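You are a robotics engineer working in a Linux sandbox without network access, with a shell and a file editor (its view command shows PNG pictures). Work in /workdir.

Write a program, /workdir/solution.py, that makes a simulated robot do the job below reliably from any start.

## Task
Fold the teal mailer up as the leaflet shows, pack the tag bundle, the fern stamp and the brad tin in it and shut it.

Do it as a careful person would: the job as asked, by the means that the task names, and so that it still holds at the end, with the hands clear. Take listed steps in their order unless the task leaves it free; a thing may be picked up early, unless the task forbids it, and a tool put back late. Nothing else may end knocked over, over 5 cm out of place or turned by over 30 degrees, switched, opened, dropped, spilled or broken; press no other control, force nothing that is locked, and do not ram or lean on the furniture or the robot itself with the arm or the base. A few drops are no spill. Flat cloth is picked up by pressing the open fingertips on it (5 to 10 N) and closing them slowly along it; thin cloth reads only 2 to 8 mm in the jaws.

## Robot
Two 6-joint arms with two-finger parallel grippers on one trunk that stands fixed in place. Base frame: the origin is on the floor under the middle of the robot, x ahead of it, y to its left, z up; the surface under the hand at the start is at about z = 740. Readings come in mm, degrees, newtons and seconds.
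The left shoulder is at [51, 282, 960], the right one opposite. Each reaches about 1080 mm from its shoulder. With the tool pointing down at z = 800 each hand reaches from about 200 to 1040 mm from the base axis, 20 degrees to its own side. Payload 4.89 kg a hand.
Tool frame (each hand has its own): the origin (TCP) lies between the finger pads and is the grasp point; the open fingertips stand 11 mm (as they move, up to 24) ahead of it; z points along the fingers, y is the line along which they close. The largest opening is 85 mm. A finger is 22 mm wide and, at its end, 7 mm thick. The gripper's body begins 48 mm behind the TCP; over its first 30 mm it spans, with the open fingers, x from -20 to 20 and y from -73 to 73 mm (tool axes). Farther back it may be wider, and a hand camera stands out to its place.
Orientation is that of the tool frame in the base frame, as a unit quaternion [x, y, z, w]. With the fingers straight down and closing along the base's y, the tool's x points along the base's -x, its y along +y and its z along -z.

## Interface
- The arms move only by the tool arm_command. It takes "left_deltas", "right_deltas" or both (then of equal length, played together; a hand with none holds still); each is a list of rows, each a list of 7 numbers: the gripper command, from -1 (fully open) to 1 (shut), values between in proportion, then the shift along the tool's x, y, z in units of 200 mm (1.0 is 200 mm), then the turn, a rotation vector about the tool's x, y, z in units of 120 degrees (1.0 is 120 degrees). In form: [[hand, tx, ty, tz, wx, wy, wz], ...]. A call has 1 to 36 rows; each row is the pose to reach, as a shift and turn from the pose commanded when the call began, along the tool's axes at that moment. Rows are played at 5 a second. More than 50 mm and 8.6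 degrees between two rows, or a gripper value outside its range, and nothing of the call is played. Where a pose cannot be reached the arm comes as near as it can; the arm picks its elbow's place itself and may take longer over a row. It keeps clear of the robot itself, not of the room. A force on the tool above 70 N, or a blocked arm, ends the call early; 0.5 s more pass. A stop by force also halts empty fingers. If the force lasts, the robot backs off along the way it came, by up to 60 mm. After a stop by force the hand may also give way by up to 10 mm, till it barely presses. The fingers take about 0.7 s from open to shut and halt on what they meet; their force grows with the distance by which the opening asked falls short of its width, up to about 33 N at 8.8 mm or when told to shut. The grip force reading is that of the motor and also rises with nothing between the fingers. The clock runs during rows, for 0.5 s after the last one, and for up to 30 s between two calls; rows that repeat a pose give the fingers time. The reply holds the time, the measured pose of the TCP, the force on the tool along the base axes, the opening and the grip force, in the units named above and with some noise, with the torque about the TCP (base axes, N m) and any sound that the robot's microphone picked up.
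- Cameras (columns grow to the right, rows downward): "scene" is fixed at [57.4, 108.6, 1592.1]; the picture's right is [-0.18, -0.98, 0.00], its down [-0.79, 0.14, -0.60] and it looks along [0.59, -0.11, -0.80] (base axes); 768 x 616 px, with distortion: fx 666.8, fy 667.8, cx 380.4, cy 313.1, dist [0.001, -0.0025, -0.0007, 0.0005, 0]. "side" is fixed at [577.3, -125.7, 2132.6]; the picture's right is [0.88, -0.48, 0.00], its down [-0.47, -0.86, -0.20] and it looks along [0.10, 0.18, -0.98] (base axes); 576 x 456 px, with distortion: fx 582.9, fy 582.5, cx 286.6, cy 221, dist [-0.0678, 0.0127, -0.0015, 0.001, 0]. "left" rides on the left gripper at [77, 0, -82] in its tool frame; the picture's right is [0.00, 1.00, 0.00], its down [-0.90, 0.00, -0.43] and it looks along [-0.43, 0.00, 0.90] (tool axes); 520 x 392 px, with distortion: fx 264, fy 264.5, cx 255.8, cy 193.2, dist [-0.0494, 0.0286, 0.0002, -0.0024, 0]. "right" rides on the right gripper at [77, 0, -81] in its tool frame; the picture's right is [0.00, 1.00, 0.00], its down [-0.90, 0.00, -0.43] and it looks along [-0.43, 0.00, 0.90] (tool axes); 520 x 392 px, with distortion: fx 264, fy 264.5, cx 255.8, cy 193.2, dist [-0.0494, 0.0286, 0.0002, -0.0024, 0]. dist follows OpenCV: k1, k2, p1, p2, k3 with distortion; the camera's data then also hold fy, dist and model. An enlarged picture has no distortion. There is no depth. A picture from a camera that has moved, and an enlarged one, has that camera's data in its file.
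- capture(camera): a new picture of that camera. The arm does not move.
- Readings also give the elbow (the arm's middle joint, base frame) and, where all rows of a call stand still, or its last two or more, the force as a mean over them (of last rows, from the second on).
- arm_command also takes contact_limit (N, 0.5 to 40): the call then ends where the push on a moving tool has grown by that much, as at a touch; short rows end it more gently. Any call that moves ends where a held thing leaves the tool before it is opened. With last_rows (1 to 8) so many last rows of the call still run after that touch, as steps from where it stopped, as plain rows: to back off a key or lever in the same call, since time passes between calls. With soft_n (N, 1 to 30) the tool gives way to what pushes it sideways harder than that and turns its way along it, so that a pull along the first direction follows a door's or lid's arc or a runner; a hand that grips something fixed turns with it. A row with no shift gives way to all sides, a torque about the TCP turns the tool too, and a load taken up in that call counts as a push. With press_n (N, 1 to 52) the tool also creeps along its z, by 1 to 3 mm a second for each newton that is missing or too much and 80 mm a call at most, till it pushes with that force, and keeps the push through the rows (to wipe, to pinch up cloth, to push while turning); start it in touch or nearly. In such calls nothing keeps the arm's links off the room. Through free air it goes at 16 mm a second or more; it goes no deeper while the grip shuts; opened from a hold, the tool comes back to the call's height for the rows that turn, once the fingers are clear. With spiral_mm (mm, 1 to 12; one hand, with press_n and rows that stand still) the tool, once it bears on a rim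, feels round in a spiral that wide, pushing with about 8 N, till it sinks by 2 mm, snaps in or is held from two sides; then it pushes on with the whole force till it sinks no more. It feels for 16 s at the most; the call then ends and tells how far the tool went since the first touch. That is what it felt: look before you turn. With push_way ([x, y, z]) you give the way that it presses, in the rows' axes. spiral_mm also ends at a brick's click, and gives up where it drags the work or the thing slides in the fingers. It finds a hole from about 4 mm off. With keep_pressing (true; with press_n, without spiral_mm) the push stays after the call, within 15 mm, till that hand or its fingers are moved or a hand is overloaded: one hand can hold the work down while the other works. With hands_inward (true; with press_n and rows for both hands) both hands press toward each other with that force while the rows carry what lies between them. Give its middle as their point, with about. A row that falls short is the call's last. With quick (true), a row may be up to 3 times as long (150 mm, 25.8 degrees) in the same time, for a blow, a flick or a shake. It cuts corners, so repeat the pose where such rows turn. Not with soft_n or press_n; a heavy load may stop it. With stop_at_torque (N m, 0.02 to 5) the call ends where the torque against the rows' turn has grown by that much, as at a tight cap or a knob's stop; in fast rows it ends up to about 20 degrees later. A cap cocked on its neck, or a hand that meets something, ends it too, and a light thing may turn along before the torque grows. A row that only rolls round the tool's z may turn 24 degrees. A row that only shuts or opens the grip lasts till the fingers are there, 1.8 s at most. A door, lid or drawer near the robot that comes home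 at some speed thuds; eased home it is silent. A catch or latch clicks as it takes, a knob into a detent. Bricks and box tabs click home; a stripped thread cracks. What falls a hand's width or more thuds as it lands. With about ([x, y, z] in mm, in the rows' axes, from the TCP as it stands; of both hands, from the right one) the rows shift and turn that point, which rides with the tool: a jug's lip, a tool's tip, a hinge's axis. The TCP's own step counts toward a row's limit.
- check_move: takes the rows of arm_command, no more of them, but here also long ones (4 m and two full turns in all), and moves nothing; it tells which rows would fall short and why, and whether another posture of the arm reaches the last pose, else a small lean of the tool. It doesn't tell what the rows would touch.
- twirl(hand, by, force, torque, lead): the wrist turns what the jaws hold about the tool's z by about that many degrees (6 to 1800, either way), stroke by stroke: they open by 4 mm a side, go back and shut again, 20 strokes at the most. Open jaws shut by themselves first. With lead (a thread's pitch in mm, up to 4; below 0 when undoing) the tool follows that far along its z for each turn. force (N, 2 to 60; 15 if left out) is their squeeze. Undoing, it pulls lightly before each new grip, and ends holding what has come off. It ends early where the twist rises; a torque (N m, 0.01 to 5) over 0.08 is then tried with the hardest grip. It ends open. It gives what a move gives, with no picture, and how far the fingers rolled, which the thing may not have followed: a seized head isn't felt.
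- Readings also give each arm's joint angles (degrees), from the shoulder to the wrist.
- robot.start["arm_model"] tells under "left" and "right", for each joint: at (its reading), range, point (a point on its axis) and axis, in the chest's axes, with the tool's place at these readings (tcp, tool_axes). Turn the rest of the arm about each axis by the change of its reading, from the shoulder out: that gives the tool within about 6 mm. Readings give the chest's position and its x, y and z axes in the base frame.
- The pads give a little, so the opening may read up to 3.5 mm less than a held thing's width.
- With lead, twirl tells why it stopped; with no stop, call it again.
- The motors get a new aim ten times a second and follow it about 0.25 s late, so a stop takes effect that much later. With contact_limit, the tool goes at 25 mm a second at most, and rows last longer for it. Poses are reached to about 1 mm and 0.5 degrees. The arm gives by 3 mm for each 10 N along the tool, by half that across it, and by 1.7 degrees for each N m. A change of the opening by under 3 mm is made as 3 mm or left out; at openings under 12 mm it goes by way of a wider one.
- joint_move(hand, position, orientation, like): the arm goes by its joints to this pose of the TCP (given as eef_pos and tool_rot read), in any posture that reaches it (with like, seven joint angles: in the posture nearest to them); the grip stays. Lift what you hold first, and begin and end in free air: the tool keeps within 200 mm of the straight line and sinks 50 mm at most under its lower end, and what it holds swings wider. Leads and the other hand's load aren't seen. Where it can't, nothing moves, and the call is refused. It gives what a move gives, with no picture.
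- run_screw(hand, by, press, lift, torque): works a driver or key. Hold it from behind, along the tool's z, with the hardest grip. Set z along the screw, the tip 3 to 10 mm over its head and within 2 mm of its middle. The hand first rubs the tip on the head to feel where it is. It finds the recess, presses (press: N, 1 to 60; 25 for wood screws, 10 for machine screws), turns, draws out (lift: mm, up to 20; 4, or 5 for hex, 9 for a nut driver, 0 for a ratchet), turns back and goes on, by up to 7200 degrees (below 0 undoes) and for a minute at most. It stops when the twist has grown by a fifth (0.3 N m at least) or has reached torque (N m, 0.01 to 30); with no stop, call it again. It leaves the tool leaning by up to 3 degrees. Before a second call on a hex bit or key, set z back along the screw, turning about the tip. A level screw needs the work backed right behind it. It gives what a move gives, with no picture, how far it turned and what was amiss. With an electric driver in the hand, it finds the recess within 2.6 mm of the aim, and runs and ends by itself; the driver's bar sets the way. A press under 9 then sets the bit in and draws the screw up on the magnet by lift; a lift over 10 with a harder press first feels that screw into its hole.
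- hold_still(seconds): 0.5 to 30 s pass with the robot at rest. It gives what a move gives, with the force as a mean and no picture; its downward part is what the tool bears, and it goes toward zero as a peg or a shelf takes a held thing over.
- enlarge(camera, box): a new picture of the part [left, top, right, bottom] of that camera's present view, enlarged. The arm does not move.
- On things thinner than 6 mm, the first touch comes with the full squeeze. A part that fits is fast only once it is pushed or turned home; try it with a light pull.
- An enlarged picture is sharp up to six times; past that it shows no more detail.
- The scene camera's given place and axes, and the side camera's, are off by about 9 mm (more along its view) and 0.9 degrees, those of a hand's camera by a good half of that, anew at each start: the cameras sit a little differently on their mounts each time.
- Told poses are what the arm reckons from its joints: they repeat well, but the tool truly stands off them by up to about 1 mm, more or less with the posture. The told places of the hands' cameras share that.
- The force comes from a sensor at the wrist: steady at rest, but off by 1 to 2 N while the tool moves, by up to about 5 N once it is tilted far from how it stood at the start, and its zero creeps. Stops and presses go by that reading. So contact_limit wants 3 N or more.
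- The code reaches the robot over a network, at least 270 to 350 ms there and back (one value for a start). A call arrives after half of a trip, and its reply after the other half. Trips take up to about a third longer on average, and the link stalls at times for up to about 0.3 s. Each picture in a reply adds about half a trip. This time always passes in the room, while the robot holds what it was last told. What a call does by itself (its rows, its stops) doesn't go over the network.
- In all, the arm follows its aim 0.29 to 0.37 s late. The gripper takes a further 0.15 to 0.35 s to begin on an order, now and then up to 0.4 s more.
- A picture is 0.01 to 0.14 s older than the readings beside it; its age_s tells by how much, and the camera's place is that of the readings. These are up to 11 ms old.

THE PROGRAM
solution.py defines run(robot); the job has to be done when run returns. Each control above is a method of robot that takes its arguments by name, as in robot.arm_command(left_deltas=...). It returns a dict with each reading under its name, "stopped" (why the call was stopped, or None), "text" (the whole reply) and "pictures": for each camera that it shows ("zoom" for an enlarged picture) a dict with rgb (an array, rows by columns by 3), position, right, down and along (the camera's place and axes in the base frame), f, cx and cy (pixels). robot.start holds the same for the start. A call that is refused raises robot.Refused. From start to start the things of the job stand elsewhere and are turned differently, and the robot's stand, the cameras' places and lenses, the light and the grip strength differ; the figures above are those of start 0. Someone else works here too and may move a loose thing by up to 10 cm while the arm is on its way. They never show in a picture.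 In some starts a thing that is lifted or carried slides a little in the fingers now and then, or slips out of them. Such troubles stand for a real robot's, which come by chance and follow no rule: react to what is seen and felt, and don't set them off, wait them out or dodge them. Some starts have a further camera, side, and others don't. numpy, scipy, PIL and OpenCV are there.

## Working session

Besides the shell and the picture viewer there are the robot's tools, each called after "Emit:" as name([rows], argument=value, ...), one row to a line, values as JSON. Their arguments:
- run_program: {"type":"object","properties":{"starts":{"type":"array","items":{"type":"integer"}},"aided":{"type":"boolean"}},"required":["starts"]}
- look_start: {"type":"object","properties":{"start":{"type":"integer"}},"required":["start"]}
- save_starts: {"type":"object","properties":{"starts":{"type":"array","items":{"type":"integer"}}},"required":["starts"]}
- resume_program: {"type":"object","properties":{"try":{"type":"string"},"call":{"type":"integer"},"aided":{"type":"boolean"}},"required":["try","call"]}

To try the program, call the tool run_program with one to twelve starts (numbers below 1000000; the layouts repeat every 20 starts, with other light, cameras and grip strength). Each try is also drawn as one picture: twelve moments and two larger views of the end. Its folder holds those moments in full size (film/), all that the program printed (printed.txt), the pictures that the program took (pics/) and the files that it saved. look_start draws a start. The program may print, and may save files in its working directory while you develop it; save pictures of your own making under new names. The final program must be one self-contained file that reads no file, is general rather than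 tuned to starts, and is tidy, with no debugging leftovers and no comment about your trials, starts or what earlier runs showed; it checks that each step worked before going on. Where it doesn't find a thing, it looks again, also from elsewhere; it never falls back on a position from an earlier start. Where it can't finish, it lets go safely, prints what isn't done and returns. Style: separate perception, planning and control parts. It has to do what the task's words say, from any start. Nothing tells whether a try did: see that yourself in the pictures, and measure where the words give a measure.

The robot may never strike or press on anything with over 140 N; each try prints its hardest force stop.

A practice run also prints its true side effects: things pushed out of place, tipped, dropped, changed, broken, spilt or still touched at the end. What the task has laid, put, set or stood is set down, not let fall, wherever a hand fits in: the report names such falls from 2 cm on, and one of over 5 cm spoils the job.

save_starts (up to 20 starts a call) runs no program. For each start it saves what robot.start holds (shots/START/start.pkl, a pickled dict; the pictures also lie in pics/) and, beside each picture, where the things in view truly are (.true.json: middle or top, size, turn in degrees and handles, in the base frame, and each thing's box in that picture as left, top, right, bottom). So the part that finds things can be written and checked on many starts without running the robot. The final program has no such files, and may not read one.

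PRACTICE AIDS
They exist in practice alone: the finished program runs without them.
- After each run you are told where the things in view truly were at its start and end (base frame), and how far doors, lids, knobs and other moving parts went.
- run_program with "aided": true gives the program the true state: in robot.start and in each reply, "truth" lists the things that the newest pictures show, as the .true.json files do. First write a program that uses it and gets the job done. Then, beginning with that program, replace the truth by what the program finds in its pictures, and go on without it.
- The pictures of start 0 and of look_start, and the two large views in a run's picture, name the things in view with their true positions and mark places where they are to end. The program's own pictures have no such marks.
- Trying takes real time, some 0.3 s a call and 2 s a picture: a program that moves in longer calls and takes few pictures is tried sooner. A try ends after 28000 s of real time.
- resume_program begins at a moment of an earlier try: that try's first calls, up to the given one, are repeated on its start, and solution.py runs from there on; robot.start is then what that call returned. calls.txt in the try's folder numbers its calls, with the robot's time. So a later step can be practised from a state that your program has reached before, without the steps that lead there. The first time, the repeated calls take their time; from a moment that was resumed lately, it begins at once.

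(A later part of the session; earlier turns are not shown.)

```bash
cd /workdir/dev; cat lib0.py kin0.py model0.py
```

```text
import numpy as np, json, pickle, cv2
from PIL import Image
from scipy.spatial.transform import Rotation as Rot

LOG=open('log.txt','w')
def log(*a):
    print(*a,file=LOG); LOG.flush()
np.set_printoptions(precision=1,suppress=True,linewidth=200)
def unit(v):
    v=np.asarray(v,float); return v/np.linalg.norm(v)
def rot(axis,deg): return Rot.from_rotvec(unit(axis)*np.radians(deg)).as_matrix()
def frame(z,y):
    z=unit(z); y=np.asarray(y,float); y=unit(y-z*(y@z)); return np.column_stack([np.cross(y,z),y,z])
def gcmd(mm): return float(np.clip(1-2*mm/85.0,-1,1))
class Pose:
    def __init__(s,p,R,g): s.p=np.array(p,float); s.R=np.array(R,float); s.g=g
    def but(s,p=None,R=None,g=None): return Pose(s.p if p is None else p, s.R if R is None else R, s.g if g is None else g)
    def moved(s,d): return s.but(p=s.p+np.asarray(d,float))
def between(a,b,t):
    rv=Rot.from_matrix(a.R.T@b.R).as_rotvec()
    return Pose(a.p+(b.p-a.p)*t,a.R@Rot.from_rotvec(rv*t).as_matrix(),b.g)
def nsteps(a,b,mm,deg):
    ang=np.degrees(Rot.from_matrix(a.R.T@b.R).magnitude())
    return max(1,int(np.ceil(max(np.linalg.norm(b.p-a.p)/mm,ang/deg)-1e-9)))
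class Bot:
    def __init__(s,robot,grips=None):
        s.r=robot; s.last=robot.start; s.cmd={}; s.n=0
        for h in ('left','right'):
            s.cmd[h]=s.meas(h)
            if grips and h in grips: s.cmd[h].g=grips[h]
    def meas(s,h):
        o=s.last[h+'_opening']
        return Pose(s.last[h+'_eef_pos'],Rot.from_quat(s.last[h+'_tool_rot']).as_matrix(),85 if o>83 else (0 if o<4 else o))
    def force(s,h): return np.array(s.last[h+'_contact_force'])
    def rows(s,h,ps):
        c=s.cmd[h]
        return [[gcmd(q.g)]+list(c.R.T@(q.p-c.p)/200)+list(np.degrees(Rot.from_matrix(c.R.T@q.R).as_rotvec())/120) for q in ps]
    def play(s,paths,**kw):
        n=max(len(p) for p in paths.values())
        paths={h:p+[p[-1]]*(n-len(p)) for h,p in paths.items()}
        for i in range(0,n,36):
            args={h+'_deltas':[[float(x) for x in r] for r in s.rows(h,p[i:i+36])] for h,p in paths.items()}
            r=s.r.arm_command(**args,**kw); s.last=r; s.n+=1
            for h,p in paths.items():
                q=p[i:i+36][-1]
                s.cmd[h]=q if not (r['stopped'] or 'press_n' in kw or 'soft_n' in kw) else s.meas(h).but(g=q.g)
            if r['stopped']:
                log('STOP',r['stopped']); break
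        return r
    def go(s,left=None,right=None,mm=40,deg=8,**kw):
        w={h:(p if isinstance(p,list) else [p]) for h,p in (('left',left),('right',right)) if p is not None}
        n=max(len(p) for p in w.values())
        w={h:[s.cmd[h]]+p+[p[-1]]*(n-len(p)) for h,p in w.items()}
        out={h:[] for h in w}
        for i in range(n):
            k=max(nsteps(p[i],p[i+1],mm,deg) for p in w.values())
            for h,p in w.items(): out[h]+=[between(p[i],p[i+1],(j+1)/k) for j in range(k)]
        return s.play(out,**kw)
    def shot(s,cam,name,box=None):
        r=s.r.capture(camera=cam) if box is None else s.r.enlarge(camera=cam,box=[int(x) for x in box])
        p=r['pictures'][cam if box is None else 'zoom']
        if name:
            Image.fromarray(p['rgb']).save(name+'.png'); pickle.dump(p,open(name+'.pkl','wb'))
        s.lastshot=r
        return p
def things(r):
    t=r.get('truth',[])
    if isinstance(t,dict): t=t['things']
    return {x['name']:x for x in t}
SHORT={'front wall':'F','back wall':'B','lid':'lid','tuck flap':'tuck','left front ear':'eLF','right front ear':'eRF','left back ear':'eLB','right back ear':'eRB','left outer wall':'oL','right outer wall':'oR','left wall top':'tL','right wall top':'tR','left inner wall':'iL','right inner wall':'iR','left lid wing':'wL','right lid wing':'wR'}
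def angles(r):
    T=things(r); return {v:T['teal mailer '+k]['now'] for k,v in SHORT.items() if 'teal mailer '+k in T}
class Box:
    def __init__(s,c,yaw,z=740.):
        s.c=np.array([c[0],c[1],z],float); s.B=rot([0,0,1],yaw); s.yaw=yaw
    def tip(s,p,z=(0,0,-1),y=(0,1,0),g=0,off=(0,0,24)):
        R=s.B@frame(z,y); return Pose(s.c+s.B@np.asarray(p,float)-R@np.asarray(off,float),R,g)
    def loc(s,q,off=(0,0,24)): return s.B.T@(q.p+q.R@np.asarray(off,float)-s.c)
    def vec(s,v): return s.B@np.asarray(v,float)
def truebox(r):
    T=things(r); m=T['teal mailer']; return Box(m['centre'],m['yaw'])
def state(b,X,tag):
    r=b.last; T=things(r); m=T.get('teal mailer')
    ms='' if m is None else f"box {X.B.T@(np.array(m['centre'])-X.c)} yaw {m['yaw']-X.yaw:.0f} tilt {m['tilt']}"
    snd=[l for l in r['text'].split('\n') if 'sound' in l or 'hear' in l or 'click' in l or 'short' in l]
    log(f"{tag} t={r['time_s']} L{X.loc(b.meas('left'))} F{X.B.T@b.force('left')} R{X.loc(b.meas('right'))} F{X.B.T@b.force('right')} {ms}",' '.join(f'{k}={v:.0f}' for k,v in angles(r).items() if abs(v)>0.5),*snd)
def lean(deg,az):
    """tool z for a hand whose body leans deg from upright toward azimuth az (box frame)"""
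    a=np.radians(az); d=np.radians(deg); return -np.array([np.sin(d)*np.cos(a),np.sin(d)*np.sin(a),np.cos(d)])
def tipz(w):
    """how far the fingertips stand ahead of the TCP at opening w"""
    return 24.0-(57.2-np.sqrt(57.2**2-((w-10.0)/2)**2))*13.0/14.0
MIRROR=np.diag([1.,-1,1]); UP=np.array([0,0,1.])
QLO=np.array([-170,-95,2,-66,-170,-175.]); QHI=np.array([170,112,164,273,170,175.])
def ik(h,p,R):
    if h=='left': p=MIRROR@p; R=MIRROR@R@MIRROR
    z=R[:,2]; W=p-242*z-np.array([60,-420,960.]); rho=np.hypot(W[0],W[1])
    if rho<140: return None
    q1=np.arctan2(W[1],W[0])-np.arcsin(134/rho); e=np.array([np.cos(q1),np.sin(q1),0]); n=np.array([-e[1],e[0],0])
    q5=np.arccos(np.clip(z@n,-1,1)); phi=np.arctan2(-z@e,-z[2]); d=e*np.cos(phi)-UP*np.sin(phi)
    a,c=(W-100*d)@e,(W-100*d)[2]; c3=(a*a+c*c-425**2-392**2)/(2*425*392)
    if abs(c3)>1: return None
    q3=np.arccos(c3); q2=np.arctan2(a,c)-np.arctan2(392*np.sin(q3),425+392*c3)
    q6=np.arctan2(np.cross(-d,R[:,0])@z,-d@R[:,0])
    return np.degrees([q1,q2,q3,q2+q3-phi,q5,q6])
def fk(h,q):
    q1,q2,q3,q4,q5,q6=np.radians(q); e=np.array([np.cos(q1),np.sin(q1),0]); n=np.array([-e[1],e[0],0]); B=np.array([60,-420,960.])
    E=B+425*(np.sin(q2)*e+np.cos(q2)*UP); W1=E+392*(np.sin(q2+q3)*e+np.cos(q2+q3)*UP); phi=q2+q3-q4
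    d=e*np.cos(phi)-UP*np.sin(phi); m=-(UP*np.cos(phi)+e*np.sin(phi)); z=n*np.cos(q5)+m*np.sin(q5)
    W2=W1+134*n; W=W2+100*d; x=-d*np.cos(q6)+np.cross(z,-d)*np.sin(q6); R=np.column_stack([x,np.cross(z,x),z]); p=W+242*z
    caps=[(B+138*n,E+138*n,58,6),(E+150*n,E,58,3),(E+7*n,W1+7*n,42,8),(W1-15*n,W2,42,4),(W2-20*d,W,42,4),(W-20*z,W+100*z,42,4)]
    S=np.vstack([np.column_stack([np.linspace(a,b,k),np.full(k,r)]) for a,b,r,k in caps])
    if h=='left': p=MIRROR@p; R=MIRROR@R@MIRROR; S[:,1]*=-1
    return p,R,S
def handspheres(w):
    t=tipz(w); k=w/85; L=[]
    for s in (1,-1):
        L+=[(0,s*(w/2+5),t-8,11),(0,s*(w/2+6),t-26,12),(0,s*(w/2+20),t-48,16),(0,s*(42+21*k),-45-12*k,17),(0,s*(55+8*k),-65-20*k,17),(0,s*22,-75,24)]
    L+=[(0,0,-120,42),(78,0,-97,25),(52,0,-114,13),(-44,0,-104,25)]
    return np.array(L,float)
def spheres(h,q):
    j=ik(h,q.p,q.R)
    if j is None: return None,None
    H=handspheres(q.g); H[:,:3]=H[:,:3]@q.R.T+q.p
    return j,np.vstack([fk(h,j)[2],H])
def gap(A,B):
    return (np.linalg.norm(A[:,None,:3]-B[None,:,:3],axis=2)-A[:,None,3]-B[None,:,3]).min()
def transit(h,a,b,lift=0):
    """joint-space path from pose a to pose b"""
    qa,qb=ik(h,a.p,a.R),ik(h,b.p,b.R); n=int(np.ceil(np.abs(qb-qa).max()/5))+1
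    return [Pose(*fk(h,qa+(qb-qa)*t)[:2],b.g) for t in np.linspace(0,1,n+1)[1:]]
def _panels():
    P={'base':(None,None,None,[(-88.2,-51.5),(88.2,-51.5),(88.2,51.5),(-88.2,51.5)]),
       'F':('base',(0,-51.5),(0,-1),[(-85,-51.5),(-85,-118.4),(85,-118.4),(85,-51.5)]),
       'B':('base',(0,51.5),(0,1),[(85,51.5),(85,118.5),(-85,118.5),(-85,51.5)]),
       'lid':('B',(0,118.5),(0,1),[(77,118.5),(77,218.3),(-77,218.3),(-77,118.5)]),
       'tuck':('lid',(0,218.3),(0,1),[(71.5,218.3),(71.5,256),(65,271.5),(49.5,278),(-49.5,278),(-65,271.5),(-71.5,256),(-71.5,218.3)])}
    for n,s in (('L',-1),('R',1)):
        m=lambda pts,t=1:[(s*u,t*v) for u,v in pts]
        ear=[(85,55.2),(131.5,55.2),(131.5,101),(108,115.5),(85,116)]
        P['e'+n+'F']=('F',(s*85,-85),(s,0),m(ear,-1)); P['e'+n+'B']=('B',(s*85,85),(s,0),m(ear))
        P['w'+n]=('lid',(s*77,165),(s,0),m([(77,122),(85,122),(112,138),(134,164),(134,191),(77,211)]))
        P['o'+n]=('base',(s*88.2,0),(s,0),m([(88.2,-52.9),(155.2,-52.9),(155.2,52.9),(88.2,52.9)]))
        P['t'+n]=('o'+n,(s*155.2,0),(s,0),m([(155.2,-50),(162.1,-50),(162.1,50),(155.2,50)]))
        P['i'+n]=('t'+n,(s*162.1,0),(s,0),m([(162.1,-48.9),(227.4,-46),(227.4,46),(162.1,48.9)]))
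    return P
PANELS=_panels()
def frames(X,ang):
    T={}
    for n,(par,h,o,_) in PANELS.items():
        if par is None: T[n]=(X.B,X.c+[0,0,1.5]); continue
        R0,p0=T[par]; R=rot(np.cross([o[0],o[1],0],[0,0,1]),ang.get(n,0)); h=np.array([h[0],h[1],0.])
        T[n]=(R0@R,p0+R0@(h-R@h))
    return T
def cardgap(X,ang,S,skip=()):
    best=1e9
    for n,(R,p) in frames(X,ang).items():
        if n in skip or (abs(R[2,2]-1)<1e-4 and abs(p[2]-X.c[2])<3): continue
        poly=np.array(PANELS[n][3]); L=(S[:,:3]-p)@R
        d=np.maximum(0,np.maximum(poly.min(0)-L[:,:2],L[:,:2]-poly.max(0)))
        best=min(best,(np.sqrt((d*d).sum(1)+L[:,2]**2)-S[:,3]-1.5).min())
    return best
```

```bash
cd /workdir/dev; cat steps0.py steps1.py steps2.py e16.py e21.py e22.py
```

```text
def lim(j): return min((j-QLO).min(),(QHI-j).min(),j[4]-12,168-j[4]) if j is not None else -99
def score(h,path,other=None):
    s=60; prev=None
    for q in path:
        j,S=spheres(h,q)
        if j is None or (prev is not None and abs(j[5]-prev[5])>150): return -99
        s=min(s,lim(j)*3); prev=j
        if other is not None: s=min(s,min(gap(S,o) for o in other))
    return s
def oth(h): return 'left' if h=='right' else 'right'
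def travel(b,h,q,X,z=170):
    c=b.cmd[h]; up=lambda p:p.moved([0,0,max(0,X.c[2]+z-p.p[2])])
    b.go(**{h:[up(c)]}); b.go(**{h:transit(h,b.cmd[h],up(q))+[q]},mm=45)
def park(b,h):
    s=1 if h=='left' else -1
    c=b.cmd[h]; b.go(**{h:[c.moved([0,0,max(0,1000-c.p[2])])]})
    b.go(**{h:transit(h,b.cmd[h],Pose([480,s*420,1080],frame([0,0,-1],[0,1,0]),85))},mm=45)
def holdpose(X,u,v,az,l,sign,z,w=60):
    a=np.radians(az); return X.tip([u,v,z],lean(l,az),sign*np.array([-np.sin(a),np.cos(a),0]),w,(0,0,tipz(w)))
def press(b,h,n=28):
    c=b.cmd[h]; b.go(**{h:[c]*6},press_n=n,keep_pressing=True,push_way=[float(x) for x in c.R.T@[0,0,-1]])
def release(b,h,d=30):
    c=b.cmd[h]
    for i in range(2):
        if not b.go(**{h:[c.moved([0,0,6]),c.moved([0,0,d])]})['stopped']: break
    b.cmd[h]=b.meas(h).but(g=c.g)
def hold(b,X,h,spots,work,states=()):
    wh=oth(h); best=None
    W=[[spheres(wh,q)[1] for q in p] if score(wh,p)>5 else None for p in work]
    for i,w in enumerate(W):
        if w is None: continue
        for (u,v,az,l) in spots:
            for sg in (1,-1):
                q=holdpose(X,u,v,az,l,sg,3+11*np.sin(np.radians(l))); s=min(score(h,[q],w),score(wh,work[i]))
                if s>0: s=min([s]+[20+3*cardgap(X,a,spheres(h,q)[1]) for a in states])
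                if best is None or s>best[0]+1: best=(s,i,(u,v,az,l,sg))
    log('hold',h,best)
    travel(b,h,holdpose(X,*best[2],3+11*np.sin(np.radians(best[2][3]))+3),X); press(b,h)
    return best[1]
def pick(b,h,paths):
    o=[spheres(oth(h),b.cmd[oth(h)])[1]]; s=[score(h,p,o) for p in paths]; log('pick',h,np.array(s)); return int(np.argmax(s))
class Flap:
    def __init__(s,X,h,o,L,sign=1):
        s.X=X; s.h=np.array([h[0],h[1],0.]); s.o=np.array([o[0],o[1],0.]); s.L=L; s.sign=sign
        s.az=np.degrees(np.arctan2(s.o[1],s.o[0]))
    def pose(s,r,z,l=3.5,g=85,finger=1):
        return s.X.tip(s.h+s.o*r+[0,0,z],lean(l,s.az),-s.o*s.sign,g,(0,-finger*s.sign*g/2,tipz(g)))
    def where(s,q):
        p=s.X.loc(q,(0,-s.sign*42.5,11))-s.h; return np.array([p@s.o,p[2]])
    def force(s,f):
        f=s.X.B.T@f; return np.array([f@s.o,f[2]])
    def push(s,a,l=25,d=12):
        t=np.radians(a); L=np.radians(l); e=np.array([np.cos(t),np.sin(t)]); n=np.array([np.sin(t),-np.cos(t)])*1.5+[0,1.5]
        p=s.L*e+n-d*np.array([np.sin(L),np.cos(L)]) if a<90-l else (s.L-d)*e+n
        return s.pose(p[0],max(p[1],4.5),l,30)
    def sweep(s,a1): return [s.push(a) for a in np.arange(15,a1,5)]+[s.push(a1)]
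    def plan(s,a1): return [s.pose(s.L+7,0),s.pose(s.L*.7,s.L*.7)]+s.sweep(a1)[::4]+[s.push(a1)]
def st(b,X,tag):
    r=b.last; m=things(r).get('teal mailer')
    ms='' if m is None else f"box {X.B.T@(np.array(m['centre'])-X.c)} {m['yaw']-X.yaw:.0f} {m['tilt']}"
    snd=[l for l in r['text'].split('\n') if 'sound' in l or 'hear' in l or 'click' in l or 'short' in l]
    log(f"{tag} #{b.n} t={r['time_s']} L{X.B.T@b.force('left')} R{X.B.T@b.force('right')} {ms}",' '.join(f'{k}={v:.0f}' for k,v in angles(r).items() if abs(v)>0.5),*snd)
def edge_lift(b,h,F,push=8,top=42,soft=90):
    L=F.L; X=F.X
    b.go(**{h:[F.pose(L+7,6)]*2}); f0=F.force(b.force(h))
    z=-3.
    b.go(**{h:[F.pose(L+7,1),F.pose(L+7,z),F.pose(L+7,z)]}); 
    zt=F.where(b.meas(h))[1]; f=F.force(b.force(h))-f0
    z+=(f[1]-4.5)/2.5
    r=L-push/4
    b.go(**{h:[F.pose(L+7,z),F.pose(L+4,z),F.pose(L+1,z),F.pose(L-1,z),F.pose(r,z),F.pose(r,z),F.pose(r,zt-.5),F.pose(r,zt-.5)]})
    tr=f'zt={zt:.1f}'
    for i in range(4):
        f=F.force(b.force(h))-f0; tr+=f' in{r:.1f}{f}'
        if f[0]>push-1.5: break
        r-=min(3,(push-f[0])/2.5); b.go(**{h:[F.pose(r,z),F.pose(r,z),F.pose(r,zt-.5),F.pose(r,zt-.5)]})
    t0=0; ok=True
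    for a in (4,9,16,24,33,42):
        if a>top: break
        t=np.radians(a)
        b.go(**{h:[F.pose(r*np.cos(x),zt+r*np.sin(x)) for x in np.linspace(t0,t,3)]}); t0=t
        f=F.force(b.force(h))-f0; fr=f[0]*np.cos(t)+f[1]*np.sin(t)
        tr+=f' {a}:{r:.1f}{f}'
        if f[0]<1.0: ok=False; break
        if a<soft: r-=np.clip((push-fr)/3,-1,2)
    log(tr); st(b,X,'lifted')
    hh=r*np.sin(t0); b.go(**{h:[F.pose(L+10,hh),F.pose(L+12,6,25,30)]})
    return ok
def crease(b,h,F,a1,dwell=0,push=8):
    travel(b,h,F.pose(F.L+7,10),F.X)
    for i in range(3):
        if edge_lift(b,h,F,push): break
    st(b,F.X,' rest')
    b.go(**{h:F.sweep(a1)}); st(b,F.X,' over')
    if dwell: b.last=b.r.hold_still(seconds=dwell); b.n+=1; st(b,F.X,' dwelt')
    b.go(**{h:[F.push(a) for a in np.arange(a1,65,-8)]+[F.pose(F.L*.6+8,F.L+15,25,30)]}); st(b,F.X,' free')

def earpose(X,su,sign,a,w,th=88,r=36,s=30):
    """fork on the front ear of side su: wall at th, ear at a, tips s above the wall's hinge"""
    t=np.radians(th); up=np.array([0,-np.cos(t),np.sin(t)]); n=np.array([0,np.sin(t),np.cos(t)])
    a=np.radians(a); e=np.array([su,0,0])*np.cos(a)+n*np.sin(a)
    return X.tip(np.array([su*85,-51.5,1.5])+up*s+e*r,-up,sign*np.cross(up,e),w,(0,0,tipz(w)))
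def front_ear(b,X,h,su,a1=150,dwell=15):
    i=pick(b,h,[[earpose(X,su,s,a,7) for a in range(0,151,25)] for s in (1,-1)]); P=lambda a,w,**k:earpose(X,su,(1,-1)[i],a,w,**k)
    travel(b,h,P(0,40,s=80),X); b.go(**{h:[P(0,40)]}); b.go(**{h:[P(0,6)]*4}); st(b,X,f'fork {b.last[h+"_opening"]}')
    a0=0
    for a in (30,60,90,120,135,a1):
        b.go(**{h:[P(x,6) for x in np.linspace(a0,a,5)]}); a0=a; st(b,X,f' ear {a} {b.last[h+"_opening"]}')
    if dwell: b.last=b.r.hold_still(seconds=dwell); b.n+=1; st(b,X,' dwelt')
    b.go(**{h:[P(x,6) for x in np.linspace(a1,88,9)]}); b.go(**{h:[P(88,30)]*2+[P(88,30,s=90)]}); st(b,X,' ear free')
def backpose(X,su,th,gam,al,out,w,back=0):
    """pinch on the standing back ear: wall at th, hand axis gam from the wall's normal, tips at (al,out) on the ear"""
    t=np.radians(th); g=np.radians(gam); a=np.array([0,np.cos(t),np.sin(t)]); n=np.array([0,-np.sin(t),np.cos(t)])
    d=np.cos(g)*n+np.sin(g)*a
    return X.tip(np.array([su*85,51.5,1.5])+a*al+n*out+d*back,-d,(1,0,0)*np.array([-1,1,1])*-1*BACKY,w,(0,0,24))
BACKY=-1
def back_up(b,X,h,su):
    P=lambda th,w,back=0:backpose(X,su,th,40,25,14,w,back)
    log('cam dir',X.B.T@P(0,0).R[:,0]); pick(b,h,[[P(t,0) for t in (0,35,70)]])
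    travel(b,h,P(0,35,60),X); b.go(**{h:[P(0,35)]}); b.go(**{h:[P(0,0)]*4}); st(b,X,f'pinch {b.last[h+"_opening"]}')
    b.go(**{h:[P(t,0) for t in range(0,71,5)]}); st(b,X,' up')
    b.go(**{h:[P(t,0) for t in range(70,33,-6)]}); b.go(**{h:[P(34,35)]*4}); st(b,X,' free')
    Q=lambda th,w,back=0:backpose(X,su,th,72,3,27,w,back)
    pick(b,h,[[Q(t,0) for t in (34,60,87)]])
    b.go(**{h:[P(34,35,15),Q(34,35,15),Q(34,35)]}); b.go(**{h:[Q(34,0)]*4}); st(b,X,f'pinch {b.last[h+"_opening"]}')
    b.go(**{h:[Q(t,0) for t in np.linspace(34,87,12)]}); st(b,X,' up')
    press(b,h,20); st(b,X,' pressed')
class Side(Flap):
    def __init__(s,X,su,v,sign): Flap.__init__(s,X,(su*158.6,v),(su,0),68.8,sign); s.su=su
    def point(s,t1,be,ds,nn=1.5):
        """point ds along the inner wall on its outer face, in (r,z) from the flap's hinge mark"""
        e=lambda a:np.array([np.cos(np.radians(a)),np.sin(np.radians(a))])
        return np.array([-70.4,1.5])+67*e(t1)+6.9*e(t1+be/2)+ds*e(t1+be)+nn*e(t1+be-90)
    def raise_(s,t1,l=25,d=14):
        be=.5*t1
        p=s.point(t1,be,65.3)-d*np.array([np.sin(np.radians(l)),np.cos(np.radians(l))]) if t1+be<90-l else s.point(t1,be,65.3-d)
        return s.pose(p[0],max(p[1],4.5),l,30)
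def side_up(b,h,F,top=80):
    X=F.X; travel(b,h,F.pose(F.L+7,10),X); b.shot(h,None); b.n+=1
    for i in range(3):
        if edge_lift(b,h,F,4.5,42,12): break
    st(b,X,' rest')
    t0=6
    for t in (20,40,60,top):
        b.go(**{h:[F.raise_(x) for x in np.linspace(t0,t,6)]}); t0=t; st(b,X,f' raise {t}')
    b.go(**{h:[F.raise_(x) for x in np.linspace(top,25,9)]}); st(b,X,' free')

def spots(us,vs,azs,ls=(15,25,35)): return [(u,v,az,l) for u in us for v in vs for az in azs for l in ls]
def camfront(Fs): return [f for f in Fs if (f.X.B.T@f.pose(0,0).R[:,0])[1]<0][0]
def see(b,cam,name=None): b.shot(cam,name); b.n+=1
def finebox(b):
    """box pose from several truth entries"""
    see(b,'side'); T=things(b.last); A=[];B=[]
    ref={'teal mailer':(0,0),'teal mailer front wall':(0,-51.5),'teal mailer back wall':(0,51.5),'teal mailer left outer wall':(-88.2,0),'teal mailer right outer wall':(88.2,0)}
    for k,p in ref.items():
        if k in T: A.append(p); B.append(T[k].get('pivot',T[k]['centre'])[:2])
    ax=[np.degrees(np.arctan2(T[k]['axis'][1],T[k]['axis'][0]))+d for k,d in (('teal mailer back wall',0),('teal mailer front wall',180),('teal mailer left outer wall',-90),('teal mailer right outer wall',90)) if k in T]
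    y0=T['teal mailer']['yaw'] if 'teal mailer' in T else ax[0]
    yaw=y0+np.mean([(a-y0+180)%360-180 for a in ax+[y0]])
    R=rot([0,0,1],yaw)[:2,:2]; c=(np.array(B)-np.array(A)@R.T).mean(0); log('box',c,round(yaw,2),len(A)); return Box(c,yaw)
def back_up(b,X,h,su):
    for gam,al,out,t0,t1 in ((25,28,12,0,53),(46,16,18,21,75),(60,7,27,32,87)):
        P=lambda th,w,back=0:backpose(X,su,th,gam,al,out,w,back)
        pick(b,h,[[P(t,0) for t in (t0,t1)]])
        if t0==0: travel(b,h,P(0,35,60),X)
        else: b.go(**{h:[P(t0,35,12)]})
        b.go(**{h:[P(t0,35)]}); b.go(**{h:[P(t0,0)]*4}); st(b,X,f'pinch {b.last[h+"_opening"]}')
        b.go(**{h:[P(t,0) for t in np.linspace(t0,t1,12)]}); st(b,X,' up')
        if t1<87:
            tr=21 if t0==0 else 32
            b.go(**{h:[P(t,0) for t in np.linspace(t1,tr,7)]}); b.go(**{h:[P(tr,35)]*4+[P(tr,35,12)]}); st(b,X,' free')
    press(b,h,20); st(b,X,' pressed')
def rollpose(X,su,u,z,w,l=0,v=-10):
    """inner fingertip's pad corner at (u,z); the hand leans l outward; camera to the front"""
    zz=lean(l,0 if su>0 else 180)
    for s in (1,-1):
        if frame(zz,[s,0,0])[1,0]<0: break
    return X.tip([su*u,v,z],zz,[s,0,0],w,(0,-s*su*w/2,tipz(w)))
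def edge_lift(b,h,F,push=8,top=42,soft=90):
    L=F.L; X=F.X
    b.go(**{h:[F.pose(L+6,7)]*3}); f0=F.force(b.force(h))
    z=-3.
    b.go(**{h:[F.pose(L+6,1),F.pose(L+6,z),F.pose(L+6,z)]}); 
    zt=F.where(b.meas(h))[1]; f=F.force(b.force(h))-f0
    z+=(f[1]-4.5)/2.5
    r=L-push/4
    b.go(**{h:[F.pose(L+6,z),F.pose(L+4,z),F.pose(L+1,z),F.pose(L-1,z),F.pose(r,z),F.pose(r,z),F.pose(r,zt-.5),F.pose(r,zt-.5)]})
    tr=f'zt={zt:.1f}'
    for i in range(4):
        f=F.force(b.force(h))-f0; tr+=f' in{r:.1f}{f}'
        if f[0]>push-1.5: break
        r-=min(3,(push-f[0])/2.5); b.go(**{h:[F.pose(r,z),F.pose(r,z),F.pose(r,zt-.5),F.pose(r,zt-.5)]})
    t0=0; ok=True
    for a in (4,9,16,24,33,42):
        if a>top: break
        t=np.radians(a)
        b.go(**{h:[F.pose(r*np.cos(x),zt+r*np.sin(x)) for x in np.linspace(t0,t,3)]}); t0=t
        f=F.force(b.force(h))-f0; fr=f[0]*np.cos(t)+f[1]*np.sin(t)
        tr+=f' {a}:{r:.1f}{f}'
        if f[0]<1.0: ok=a>(24 if L>60 else 33); break
        if a<soft: r-=np.clip((push-fr)/3,-1,2)
    log(tr); st(b,X,'lifted')
    hh=r*np.sin(t0); b.go(**{h:[F.pose(L+10,hh),F.pose(L+12,6,25,30)]})
    return ok
def crease(b,h,F,a1,dwell=0,push=8):
    travel(b,h,F.pose(F.L+6,12),F.X)
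    edge_lift(b,h,F,push,33 if F.L>60 else 42)
    st(b,F.X,' rest')
    b.go(**{h:F.sweep(a1)}); st(b,F.X,' over')
    if dwell: b.last=b.r.hold_still(seconds=dwell); b.n+=1; st(b,F.X,' dwelt')
    b.go(**{h:[F.push(a) for a in np.arange(a1,65,-8)]+[F.pose(F.L*.6+8,F.L+15,25,30)]}); st(b,F.X,' free')
def drag(b,h,X,Y,u=0,v=60,n=12):
    P=lambda B,z:holdpose(B,u,v,90,0,sg,z,80)
    sg=1; s1=score(h,[P(X,3),P(Y,3)]); sg=-1; s2=score(h,[P(X,3),P(Y,3)]); sg=1 if s1>s2 else -1
    travel(b,h,P(X,7),X); b.go(**{h:[P(X,1.5)]*3}); st(b,X,'touch')
    b.go(**{h:[P(X,-1)]*3}); st(b,X,'touch')
    b.go(**{h:[P(Y,-1)]*2},mm=6,deg=2); st(b,Y,'dragged'); release(b,h)
def snd(b): return [l for l in b.last['text'].split('\n') if not l.startswith(('left_','right_','time','chest'))]
def roll(b,X,h,su):
    P=lambda u,z,w=85:rollpose(X,su,u,z,w)
    c=b.cmd[h]; b.go(**{h:[c.moved(X.vec([25*su,0,0])),c.moved(X.vec([25*su,0,60]))]})
    b.go(**{h:[P(235,110),P(225,72)]}); see(b,h); st(b,X,'start')
    for u,z,w in ((167,92,85),(132,108,85),(92,108,85),(69,100,85),(57,85,85),(49,72,85),(45,58,85),(45,54,50),(47,44,46),(55,30,38),(62,16,31),(66,16,26),(83,16,0)):
        b.go(**{h:[P(u,z,w)]*(2 if w else 4)},mm=8)
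        if z in(108,72,54) : see(b,h)
        st(b,X,f'{u},{z},{w} o={b.last[h+"_opening"]}')
    log(snd(b))
def seat(b,X,h,su):
    P=lambda u,z,w=85:rollpose(X,su,u,z,w)
    b.go(**{h:[P(70,16,30)]*3+[P(70,85,30),P(83,85,0),P(83,85,0),P(83,76,0)]}); st(b,X,'above')
    for z in (70,68,66,64):
        b.go(**{h:[P(83,z,0)]*2}); st(b,X,f'seat {z}'); log(snd(b))
    b.go(**{h:[P(83,85,0)]}); st(b,X,'free')
def seat(b,X,h,su):
    P=lambda u,z,w=85:rollpose(X,su,u,z,w)
    b.go(**{h:[P(70,16,30)]*3+[P(70,85,30),P(83,85,0),P(83,85,0),P(83,76,0)]}); st(b,X,'above')
    for z in (69,66):
        b.go(**{h:[P(83,z,0)]*2}); st(b,X,f'seat {z}')
    b.go(**{h:[P(83,85,0)]}); st(b,X,'free')
def side_up(b,h,F,top=80):
    X=F.X; travel(b,h,F.pose(F.L+6,10),X); see(b,h)
    edge_lift(b,h,F,4.5,42,12)
    st(b,X,' rest')
    b.go(**{h:[F.raise_(x) for x in np.linspace(6,top,20)]}); st(b,X,f' raise')
    b.go(**{h:[F.raise_(x) for x in np.linspace(top,25,9)]}); st(b,X,' free')
def anchor(b,X,h,su,v=-20):
    P=lambda u,z,w:rollpose(X,su,u,z,w,0,v)
    travel(b,h,P(70,90,30),X,260); b.go(**{h:[P(70,22,30)]}); b.go(**{h:[P(84.7,22,0)]*4}); st(b,X,'anchor')
def unanchor(b,X,h,su,v=-20):
    P=lambda u,z,w:rollpose(X,su,u,z,w,0,v)
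    b.go(**{h:[P(70,22,30)]*4}); b.go(**{h:[P(70,100,30),P(170,110,30)]})
def wingpose(X,su,w,g,a=50,r=40):
    t=np.radians(w); e=np.array([su*np.cos(t),-np.sin(t),0]); z=np.array([0,0,-1.])
    return X.tip(np.array([su*77,51.5,68.5+a])+r*e,z,np.cross(z,e),g,(0,0,tipz(g)))
def sqpose(X,su,sg,u,y,back,a=52,al=45):
    g=max(0,y+back); z=lean(al,0 if su>0 else 180)
    return X.tip([su*u,51.5+(back-y)/2,68.5+a],z,[0,sg,0],g,(0,0,tipz(g)))
def wing(b,X,h,su):
    P=lambda w,g,**k:wingpose(X,su,w,g,**k)
    pick(b,h,[[P(w,6) for w in (0,50,100)]])
    travel(b,h,P(0,35,a=100,r=55),X,260); see(b,h); b.go(**{h:[P(0,35,r=50),P(0,35)]}); b.go(**{h:[P(0,6)]*4}); st(b,X,'fork')
    for w0,w1 in ((0,50),(50,90),(90,105)):
        b.go(**{h:[P(w,6) for w in np.linspace(w0,w1,7)]}); st(b,X,f' w{w1}')
    b.go(**{h:[P(w,6) for w in np.linspace(105,54,8)]}); b.go(**{h:[P(54,30)]*3+[P(54,30,r=80,a=70)]}); st(b,X,' free')
    i=pick(b,h,[[sqpose(X,su,s,u,34,5) for u in (160,50)] for s in (1,-1)]); Q=lambda u,y,k:sqpose(X,su,(1,-1)[i],u,y,k)
    log('cam',X.B.T@Q(0,0,0).R[:,0])
    b.go(**{h:transit(h,b.cmd[h],Q(175,34,8))}); see(b,h)
    for u,y,k in ((120,34,6),(85,34,5),(62,34,4),(56,22,3),(52,12,2),(50,0,0)):
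        b.go(**{h:[Q(u,y,k)]*(2 if y else 4)},mm=8); st(b,X,f' sq{u},{y} o={b.last[h+"_opening"]}')
    b.go(**{h:[Q(52,34,6)]*4+[Q(120,34,6)]},mm=15); b.go(**{h:[Q(170,34,6)]}); st(b,X,' free')
def run(robot):
    b=Bot(robot); park(b,'left'); park(b,'right'); X=finebox(b)
    drag(b,'left',X,Box(X.c+X.vec([-40,35,0]),X.yaw-8)); X=finebox(b)
    Fs=[Flap(X,(45,-51.5),(0,-1),67,s) for s in (1,-1)]
    i=hold(b,X,'left',spots((-50,-40,-30),(36,),(90,110,130,150)),[f.plan(150) for f in Fs],[{'F':145}])
    crease(b,'right',Fs[i],150,25)
    front_ear(b,X,'right',1)
    release(b,'left'); X=finebox(b); A={'F':87,'eRF':85}
    Fs=[Flap(X,(85,80),(1,0),47,s) for s in (1,-1)]
    i=hold(b,X,'left',spots((-50,-30,-10),(30,45,60),(120,150,180)),[f.plan(168) for f in Fs],[A])
    crease(b,'right',Fs[i],168)
    release(b,'left'); park(b,'left'); X=finebox(b); A['eRB']=88
    Fs=[Flap(X,(-85,80),(-1,0),47,s) for s in (1,-1)]
    i=hold(b,X,'right',spots((30,10,-10),(10,30,45),(-30,0,30,60,90)),[f.plan(168) for f in Fs],[A])
    crease(b,'left',Fs[i],168)
    front_ear(b,X,'left',-1)
    release(b,'right'); X=finebox(b); A.update(eLB=88,eLF=85)
    hold(b,X,'right',[(135,0,0,20),(135,0,0,10)],[[backpose(X,-1,t,25,28,12,0) for t in (0,53)]+[backpose(X,-1,87,63,7,27,0)]],[A,dict(A,B=88),dict(A,B=50)])
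    back_up(b,X,'left',-1)
    release(b,'right'); st(b,X,'anchor only'); X=finebox(b)
    side_up(b,'right',camfront([Side(X,1,-5,s) for s in (1,-1)]))
    b.shot('scene','c'); b.shot('side','d')
def run(robot):
    b=Bot(robot,{'right':0,'left':0}); X=Box((581.8,137),-46.8)
    P=lambda u,z,w=85:rollpose(X,1,u,z,w)
    b.go(right=[P(83,85,0),P(70,85,30),P(70,85,30),P(70,85,30),P(70,22,30)]); b.go(right=[P(84.7,22,0)]*4); st(b,X,'anchor')
    c=b.cmd['left']; b.go(left=[c.but(g=25)]*4); b.cmd['left']=c=b.meas('left').but(g=25); b.go(left=[c.moved(-c.R[:,2]*90)]); st(b,X,'left off')
    side_up(b,'left',camfront([Side(X,-1,-5,s) for s in (1,-1)]))
    roll(b,X,'left',-1); seat(b,X,'left',-1)
    park(b,'left'); b.go(right=[P(70,22,30)]*3+[P(70,100,30)]); park(b,'right'); see(b,'side'); st(b,X,'end')
    b.shot('scene','c')
def run(robot):
    b=Bot(robot); X=Box((581.3,137),-46.9)
    anchor(b,X,'left',-1); wing(b,X,'right',1); unanchor(b,X,'left',-1)
    b.shot('scene','c')
    P=lambda u,z,w:rollpose(X,1,u,z,w,0,-35)
    anchor(b,X,'right',1,-38); wing(b,X,'left',-1)
    b.shot('scene','d')
```

```bash
cd /workdir; ls runs | tail -5; cat runs/034_start13/log.txt | cut -c1-230; cat runs/034_start13/calls.txt | sed -n '225,285p' | cut -c1-100; ls runs/034_start13 runs/034_start13/film
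```

```text
030_start13
031_start13
032_start13
033_start13
034_start13
anchor #4 t=547.8 L[0.2 1.3 0.6] R[0.3 0.2 0.8] box [-1.6 -0.3  2. ] -0 0 F=89 B=90 eLF=90 eRF=89 eLB=90 oL=90 tL=94 iL=86 iR=92
pick right [51.]
fork #9 t=558.9 L[0.7 1.6 0.7] R[0.4 0.  1.1] box [-2.3 -1.   2. ] -0 0 F=89 B=90 eLF=90 eLB=90 oL=90 tL=94 tR=87 iL=86
 w50 #10 t=562.4 L[-1.5  0.2  0.9] R[2.7 0.9 2.7] box [-2.3 -1.   2. ] -0 0 F=89 lid=1 eLF=90 eLB=90 oL=90 oR=90 tL=94 tR=87 iL=86 wR=45
 w90 #11 t=564.8 L[-0.9  1.2  1.3] R[ 1.4 -0.3  1. ] box [-2.3 -1.   2. ] -0 0 F=89 tuck=-2 eLF=90 eLB=90 oL=90 tL=94 tR=87 iL=86 wR=86
 w105 #12 t=567.1 L[-0.7  1.2  1.1] R[ 1.7 -0.1  1. ] box [-2.3 -1.   2. ] -0 0 F=89 tuck=-2 eLF=90 eLB=90 oL=90 tL=94 tR=87 iL=86 wR=101
 free #14 t=572.5 L[0.  1.1 1.2] R[-0.2  0.1  1.1] box [-2.3 -1.   2. ] -0 0 F=89 B=90 eLF=90 eLB=90 oL=90 oR=90 tL=94 tR=87 iL=86 wR=52
pick right [60 60]
cam [-0.7 -0.   0.7]
 sq120,34 o=39.7 #17 t=580.9 L[0.1 0.7 0.7] R[ 1.7 -1.9 -1.7] box [-2.3 -1.   2. ] -0 0 F=89 B=90 eLF=90 eLB=90 oL=90 oR=90 tL=94 tR=87 iL=86 wR=25
 sq85,34 o=39.7 #18 t=583.1 L[0.4 1.  0.8] R[ 1.8 -2.2 -1.3] box [-2.3 -1.   2. ] -0 0 F=89 lid=-2 eLF=90 eLB=90 oL=90 oR=90 tL=94 tR=87 iL=86 wR=25
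 sq62,34 o=39.7 #19 t=584.9 L[0.3 0.6 0.9] R[ 1.7 -2.  -1.6] box [-2.3 -1.   2. ] -0 0 F=89 lid=-2 eLF=90 eLB=90 oL=90 tL=94 tR=87 iL=86 wR=25
 sq56,22 o=24.3 #20 t=586.3 L[0.2 1.  0.8] R[ 2.  -2.1 -1.1] box [-2.3 -1.   2. ] -0 0 F=90 eLF=90 eLB=90 oL=90 tL=94 tR=87 iL=86 wR=25
 sq52,12 o=13.5 #21 t=587.9 L[0.2 1.2 0.3] R[ 2.2 -2.5 -1.1] box [-2.3 -1.   2. ] -0 0 F=90 eLF=90 eLB=90 oL=90 tL=94 tR=87 iL=86 wR=23
 sq50,0 o=2.7 #22 t=589.7 L[-1.2  1.4  0.6] R[ 2.8 -2.  -0.9] box [-3.  -0.3  2. ] -0 0 F=90 eLF=90 eLB=90 oL=90 tL=94 tR=87 iL=86 wR=2
 free #24 t=593.8 L[0.2 1.4 0.7] R[ 1.1 -1.9 -1. ] box [-2.3 -1.   2. ] -0 0 F=90 B=91 lid=1 eLF=90 eLB=90 oL=90 tL=94 tR=87 iL=86 wR=20
anchor #30 t=608.9 L[0.  1.8 0.5] R[ 0.1 -0.5  1.3] box [-0.9 -0.9  2. ] -0 0 F=90 B=91 lid=1 eLF=89 oL=90 oR=90 tL=93 tR=87 iR=93 wR=20
pick left [59.]
fork #35 t=619.8 L[0.  1.3 0.7] R[ 0.2 -0.3  1.6] box [-0.9 -0.9  2. ] -0 0 F=90 B=91 eLB=90 oL=90 oR=90 tL=93 tR=87 iR=93 wR=20
 w50 #36 t=623.4 L[-2.5  1.4  1. ] R[ 1.9 -0.8  1.4] box [-0.2 -1.6  2. ] -0 0 F=90 lid=-1 eLB=90 oL=90 oR=90 tL=93 tR=87 iL=86 iR=93 wL=45 wR=20
 w90 #37 t=625.8 L[-1.6  0.7  2. ] R[ 1.8 -0.2  1.5] box [-0.2 -1.6  2. ] -0 0 F=90 lid=-2 tuck=-1 oL=90 oR=90 tL=93 tR=87 iL=86 iR=93 wL=85 wR=20
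 w105 #38 t=628.1 L[-1.5  0.4  0. ] R[0.8 0.5 1.1] box [-0.2 -1.6  2. ] -0 0 F=90 lid=-2 tuck=-1 oL=90 oR=90 tL=93 tR=87 iL=86 iR=93 wL=100 wR=20
 free #40 t=633.3 L[-0.3  1.9  0.3] R[ 0.4 -0.3  0.7] box [-0.2 -1.6  2. ] -0 0 F=90 B=90 eLF=89 oL=90 oR=90 tL=93 tR=87 iL=86 iR=93 wL=51 wR=20
pick left [33.4 33.4]
cam [-0.7 -0.  -0.7]
 sq120,34 o=39.7 #43 t=641.0 L[-0.3  0.6  1.6] R[ 0.2 -0.4  1. ] box [-0.8 -2.4  2. ] -0 0 F=90 B=90 eLB=90 oL=90 oR=90 tL=93 tR=87 iL=86 iR=93 wL=51 wR=20
 sq85,34 o=39.7 #44 t=643.2 L[-0.2 -0.6  1.7] R[ 1.4 -0.4  1.2] box [-0.2 -1.6  2. ] -0 0 F=90 eLB=90 oL=90 oR=90 tL=93 tR=87 iL=86 iR=93 wL=90 wR=20
 sq62,34 o=39.7 #45 t=644.9 L[-1.3  0.5  1.2] R[ 1.8 -0.6  1.2] box [-0.2 -1.6  3. ] -0 1 F=90 lid=2 eLB=90 oL=90 oR=90 tL=93 tR=87 iL=86 iR=93 wL=122
 sq56,22 o=24.8 #46 t=646.3 L[-1.3 -0.   2.1] R[ 2.  -0.1  1. ] box [-0.2 -1.6  2. ] -0 0 F=90 eLB=90 oR=90 tL=93 tR=87 iL=86 iR=93 wL=140 wR=20
 sq52,12 o=14.0 #47 t=647.7 L[-1.  -0.   1.9] R[ 2.1 -0.   1.2] box [-0.2 -1.6  2. ] -0 0 F=90 eLB=90 oR=90 tL=93 tR=87 iL=86 iR=93 wL=159 wR=20
 sq50,0 o=7.3 #48 t=649.5 L[-2.  -1.4  2.6] R[2.3 1.  1. ] box [-0.2 -0.2  2. ] -0 0 F=90 lid=-1 eLB=90 oR=90 tL=93 tR=87 iL=86 iR=93 wL=172 wR=20
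 free #50 t=653.6 L[0.4 0.3 1.1] R[0.6 0.  0.9] box [-0.8 -2.4  2. ] -0 0 F=90 B=91 lid=-1 eLB=90 oL=90 oR=90 tL=93 tR=87 iR=93 wL=93 wR=20
225 530.2 s arm_command
226 531.9 s arm_command
227 536.7 s arm_command
228 537.1 s capture
229 538.4 s arm_command
230 543.4 s arm_command
231 544.8 s arm_command
232 547.8 s arm_command
233 549.8 s arm_command
234 555.0 s arm_command
235 555.4 s capture
236 557.1 s arm_command
237 558.9 s arm_command
238 562.4 s arm_command
239 564.8 s arm_command
240 567.1 s arm_command
241 569.7 s arm_command
242 572.5 s arm_command
243 577.8 s arm_command
244 578.2 s capture
245 580.9 s arm_command
246 583.1 s arm_command
247 584.9 s arm_command
248 586.3 s arm_command
249 587.9 s arm_command
250 589.7 s arm_command
251 592.5 s arm_command
252 593.8 s arm_command
253 596.2 s arm_command
254 598.1 s arm_command
255 598.5 s capture
256 600.6 s arm_command
257 605.2 s arm_command
258 606.5 s arm_command
259 608.9 s arm_command
260 610.7 s arm_command
261 616.0 s arm_command
262 616.4 s capture
263 618.1 s arm_command
264 619.8 s arm_command
265 623.4 s arm_command
266 625.8 s arm_command
267 628.1 s arm_command
268 630.7 s arm_command
269 633.3 s arm_command
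270 637.9 s arm_command
271 638.3 s capture
272 641.0 s arm_command
273 643.2 s arm_command
274 644.9 s arm_command
275 646.3 s arm_command
276 647.7 s arm_command
277 649.5 s arm_command
278 652.2 s arm_command
279 653.6 s arm_command
280 653.9 s capture
runs/034_start13:
c.pkl
c.png
calls.txt
d.pkl
d.png
film
film.png
log.txt
pics
printed.txt
solution.py

runs/034_start13/film:
00_441s.png
01_466s.png
02_492s.png
03_492s.png
04_518s.png
05_548s.png
06_578s.png
07_598s.png
08_631s.png
09_631s.png
10_654s.png
11_654s.png
```

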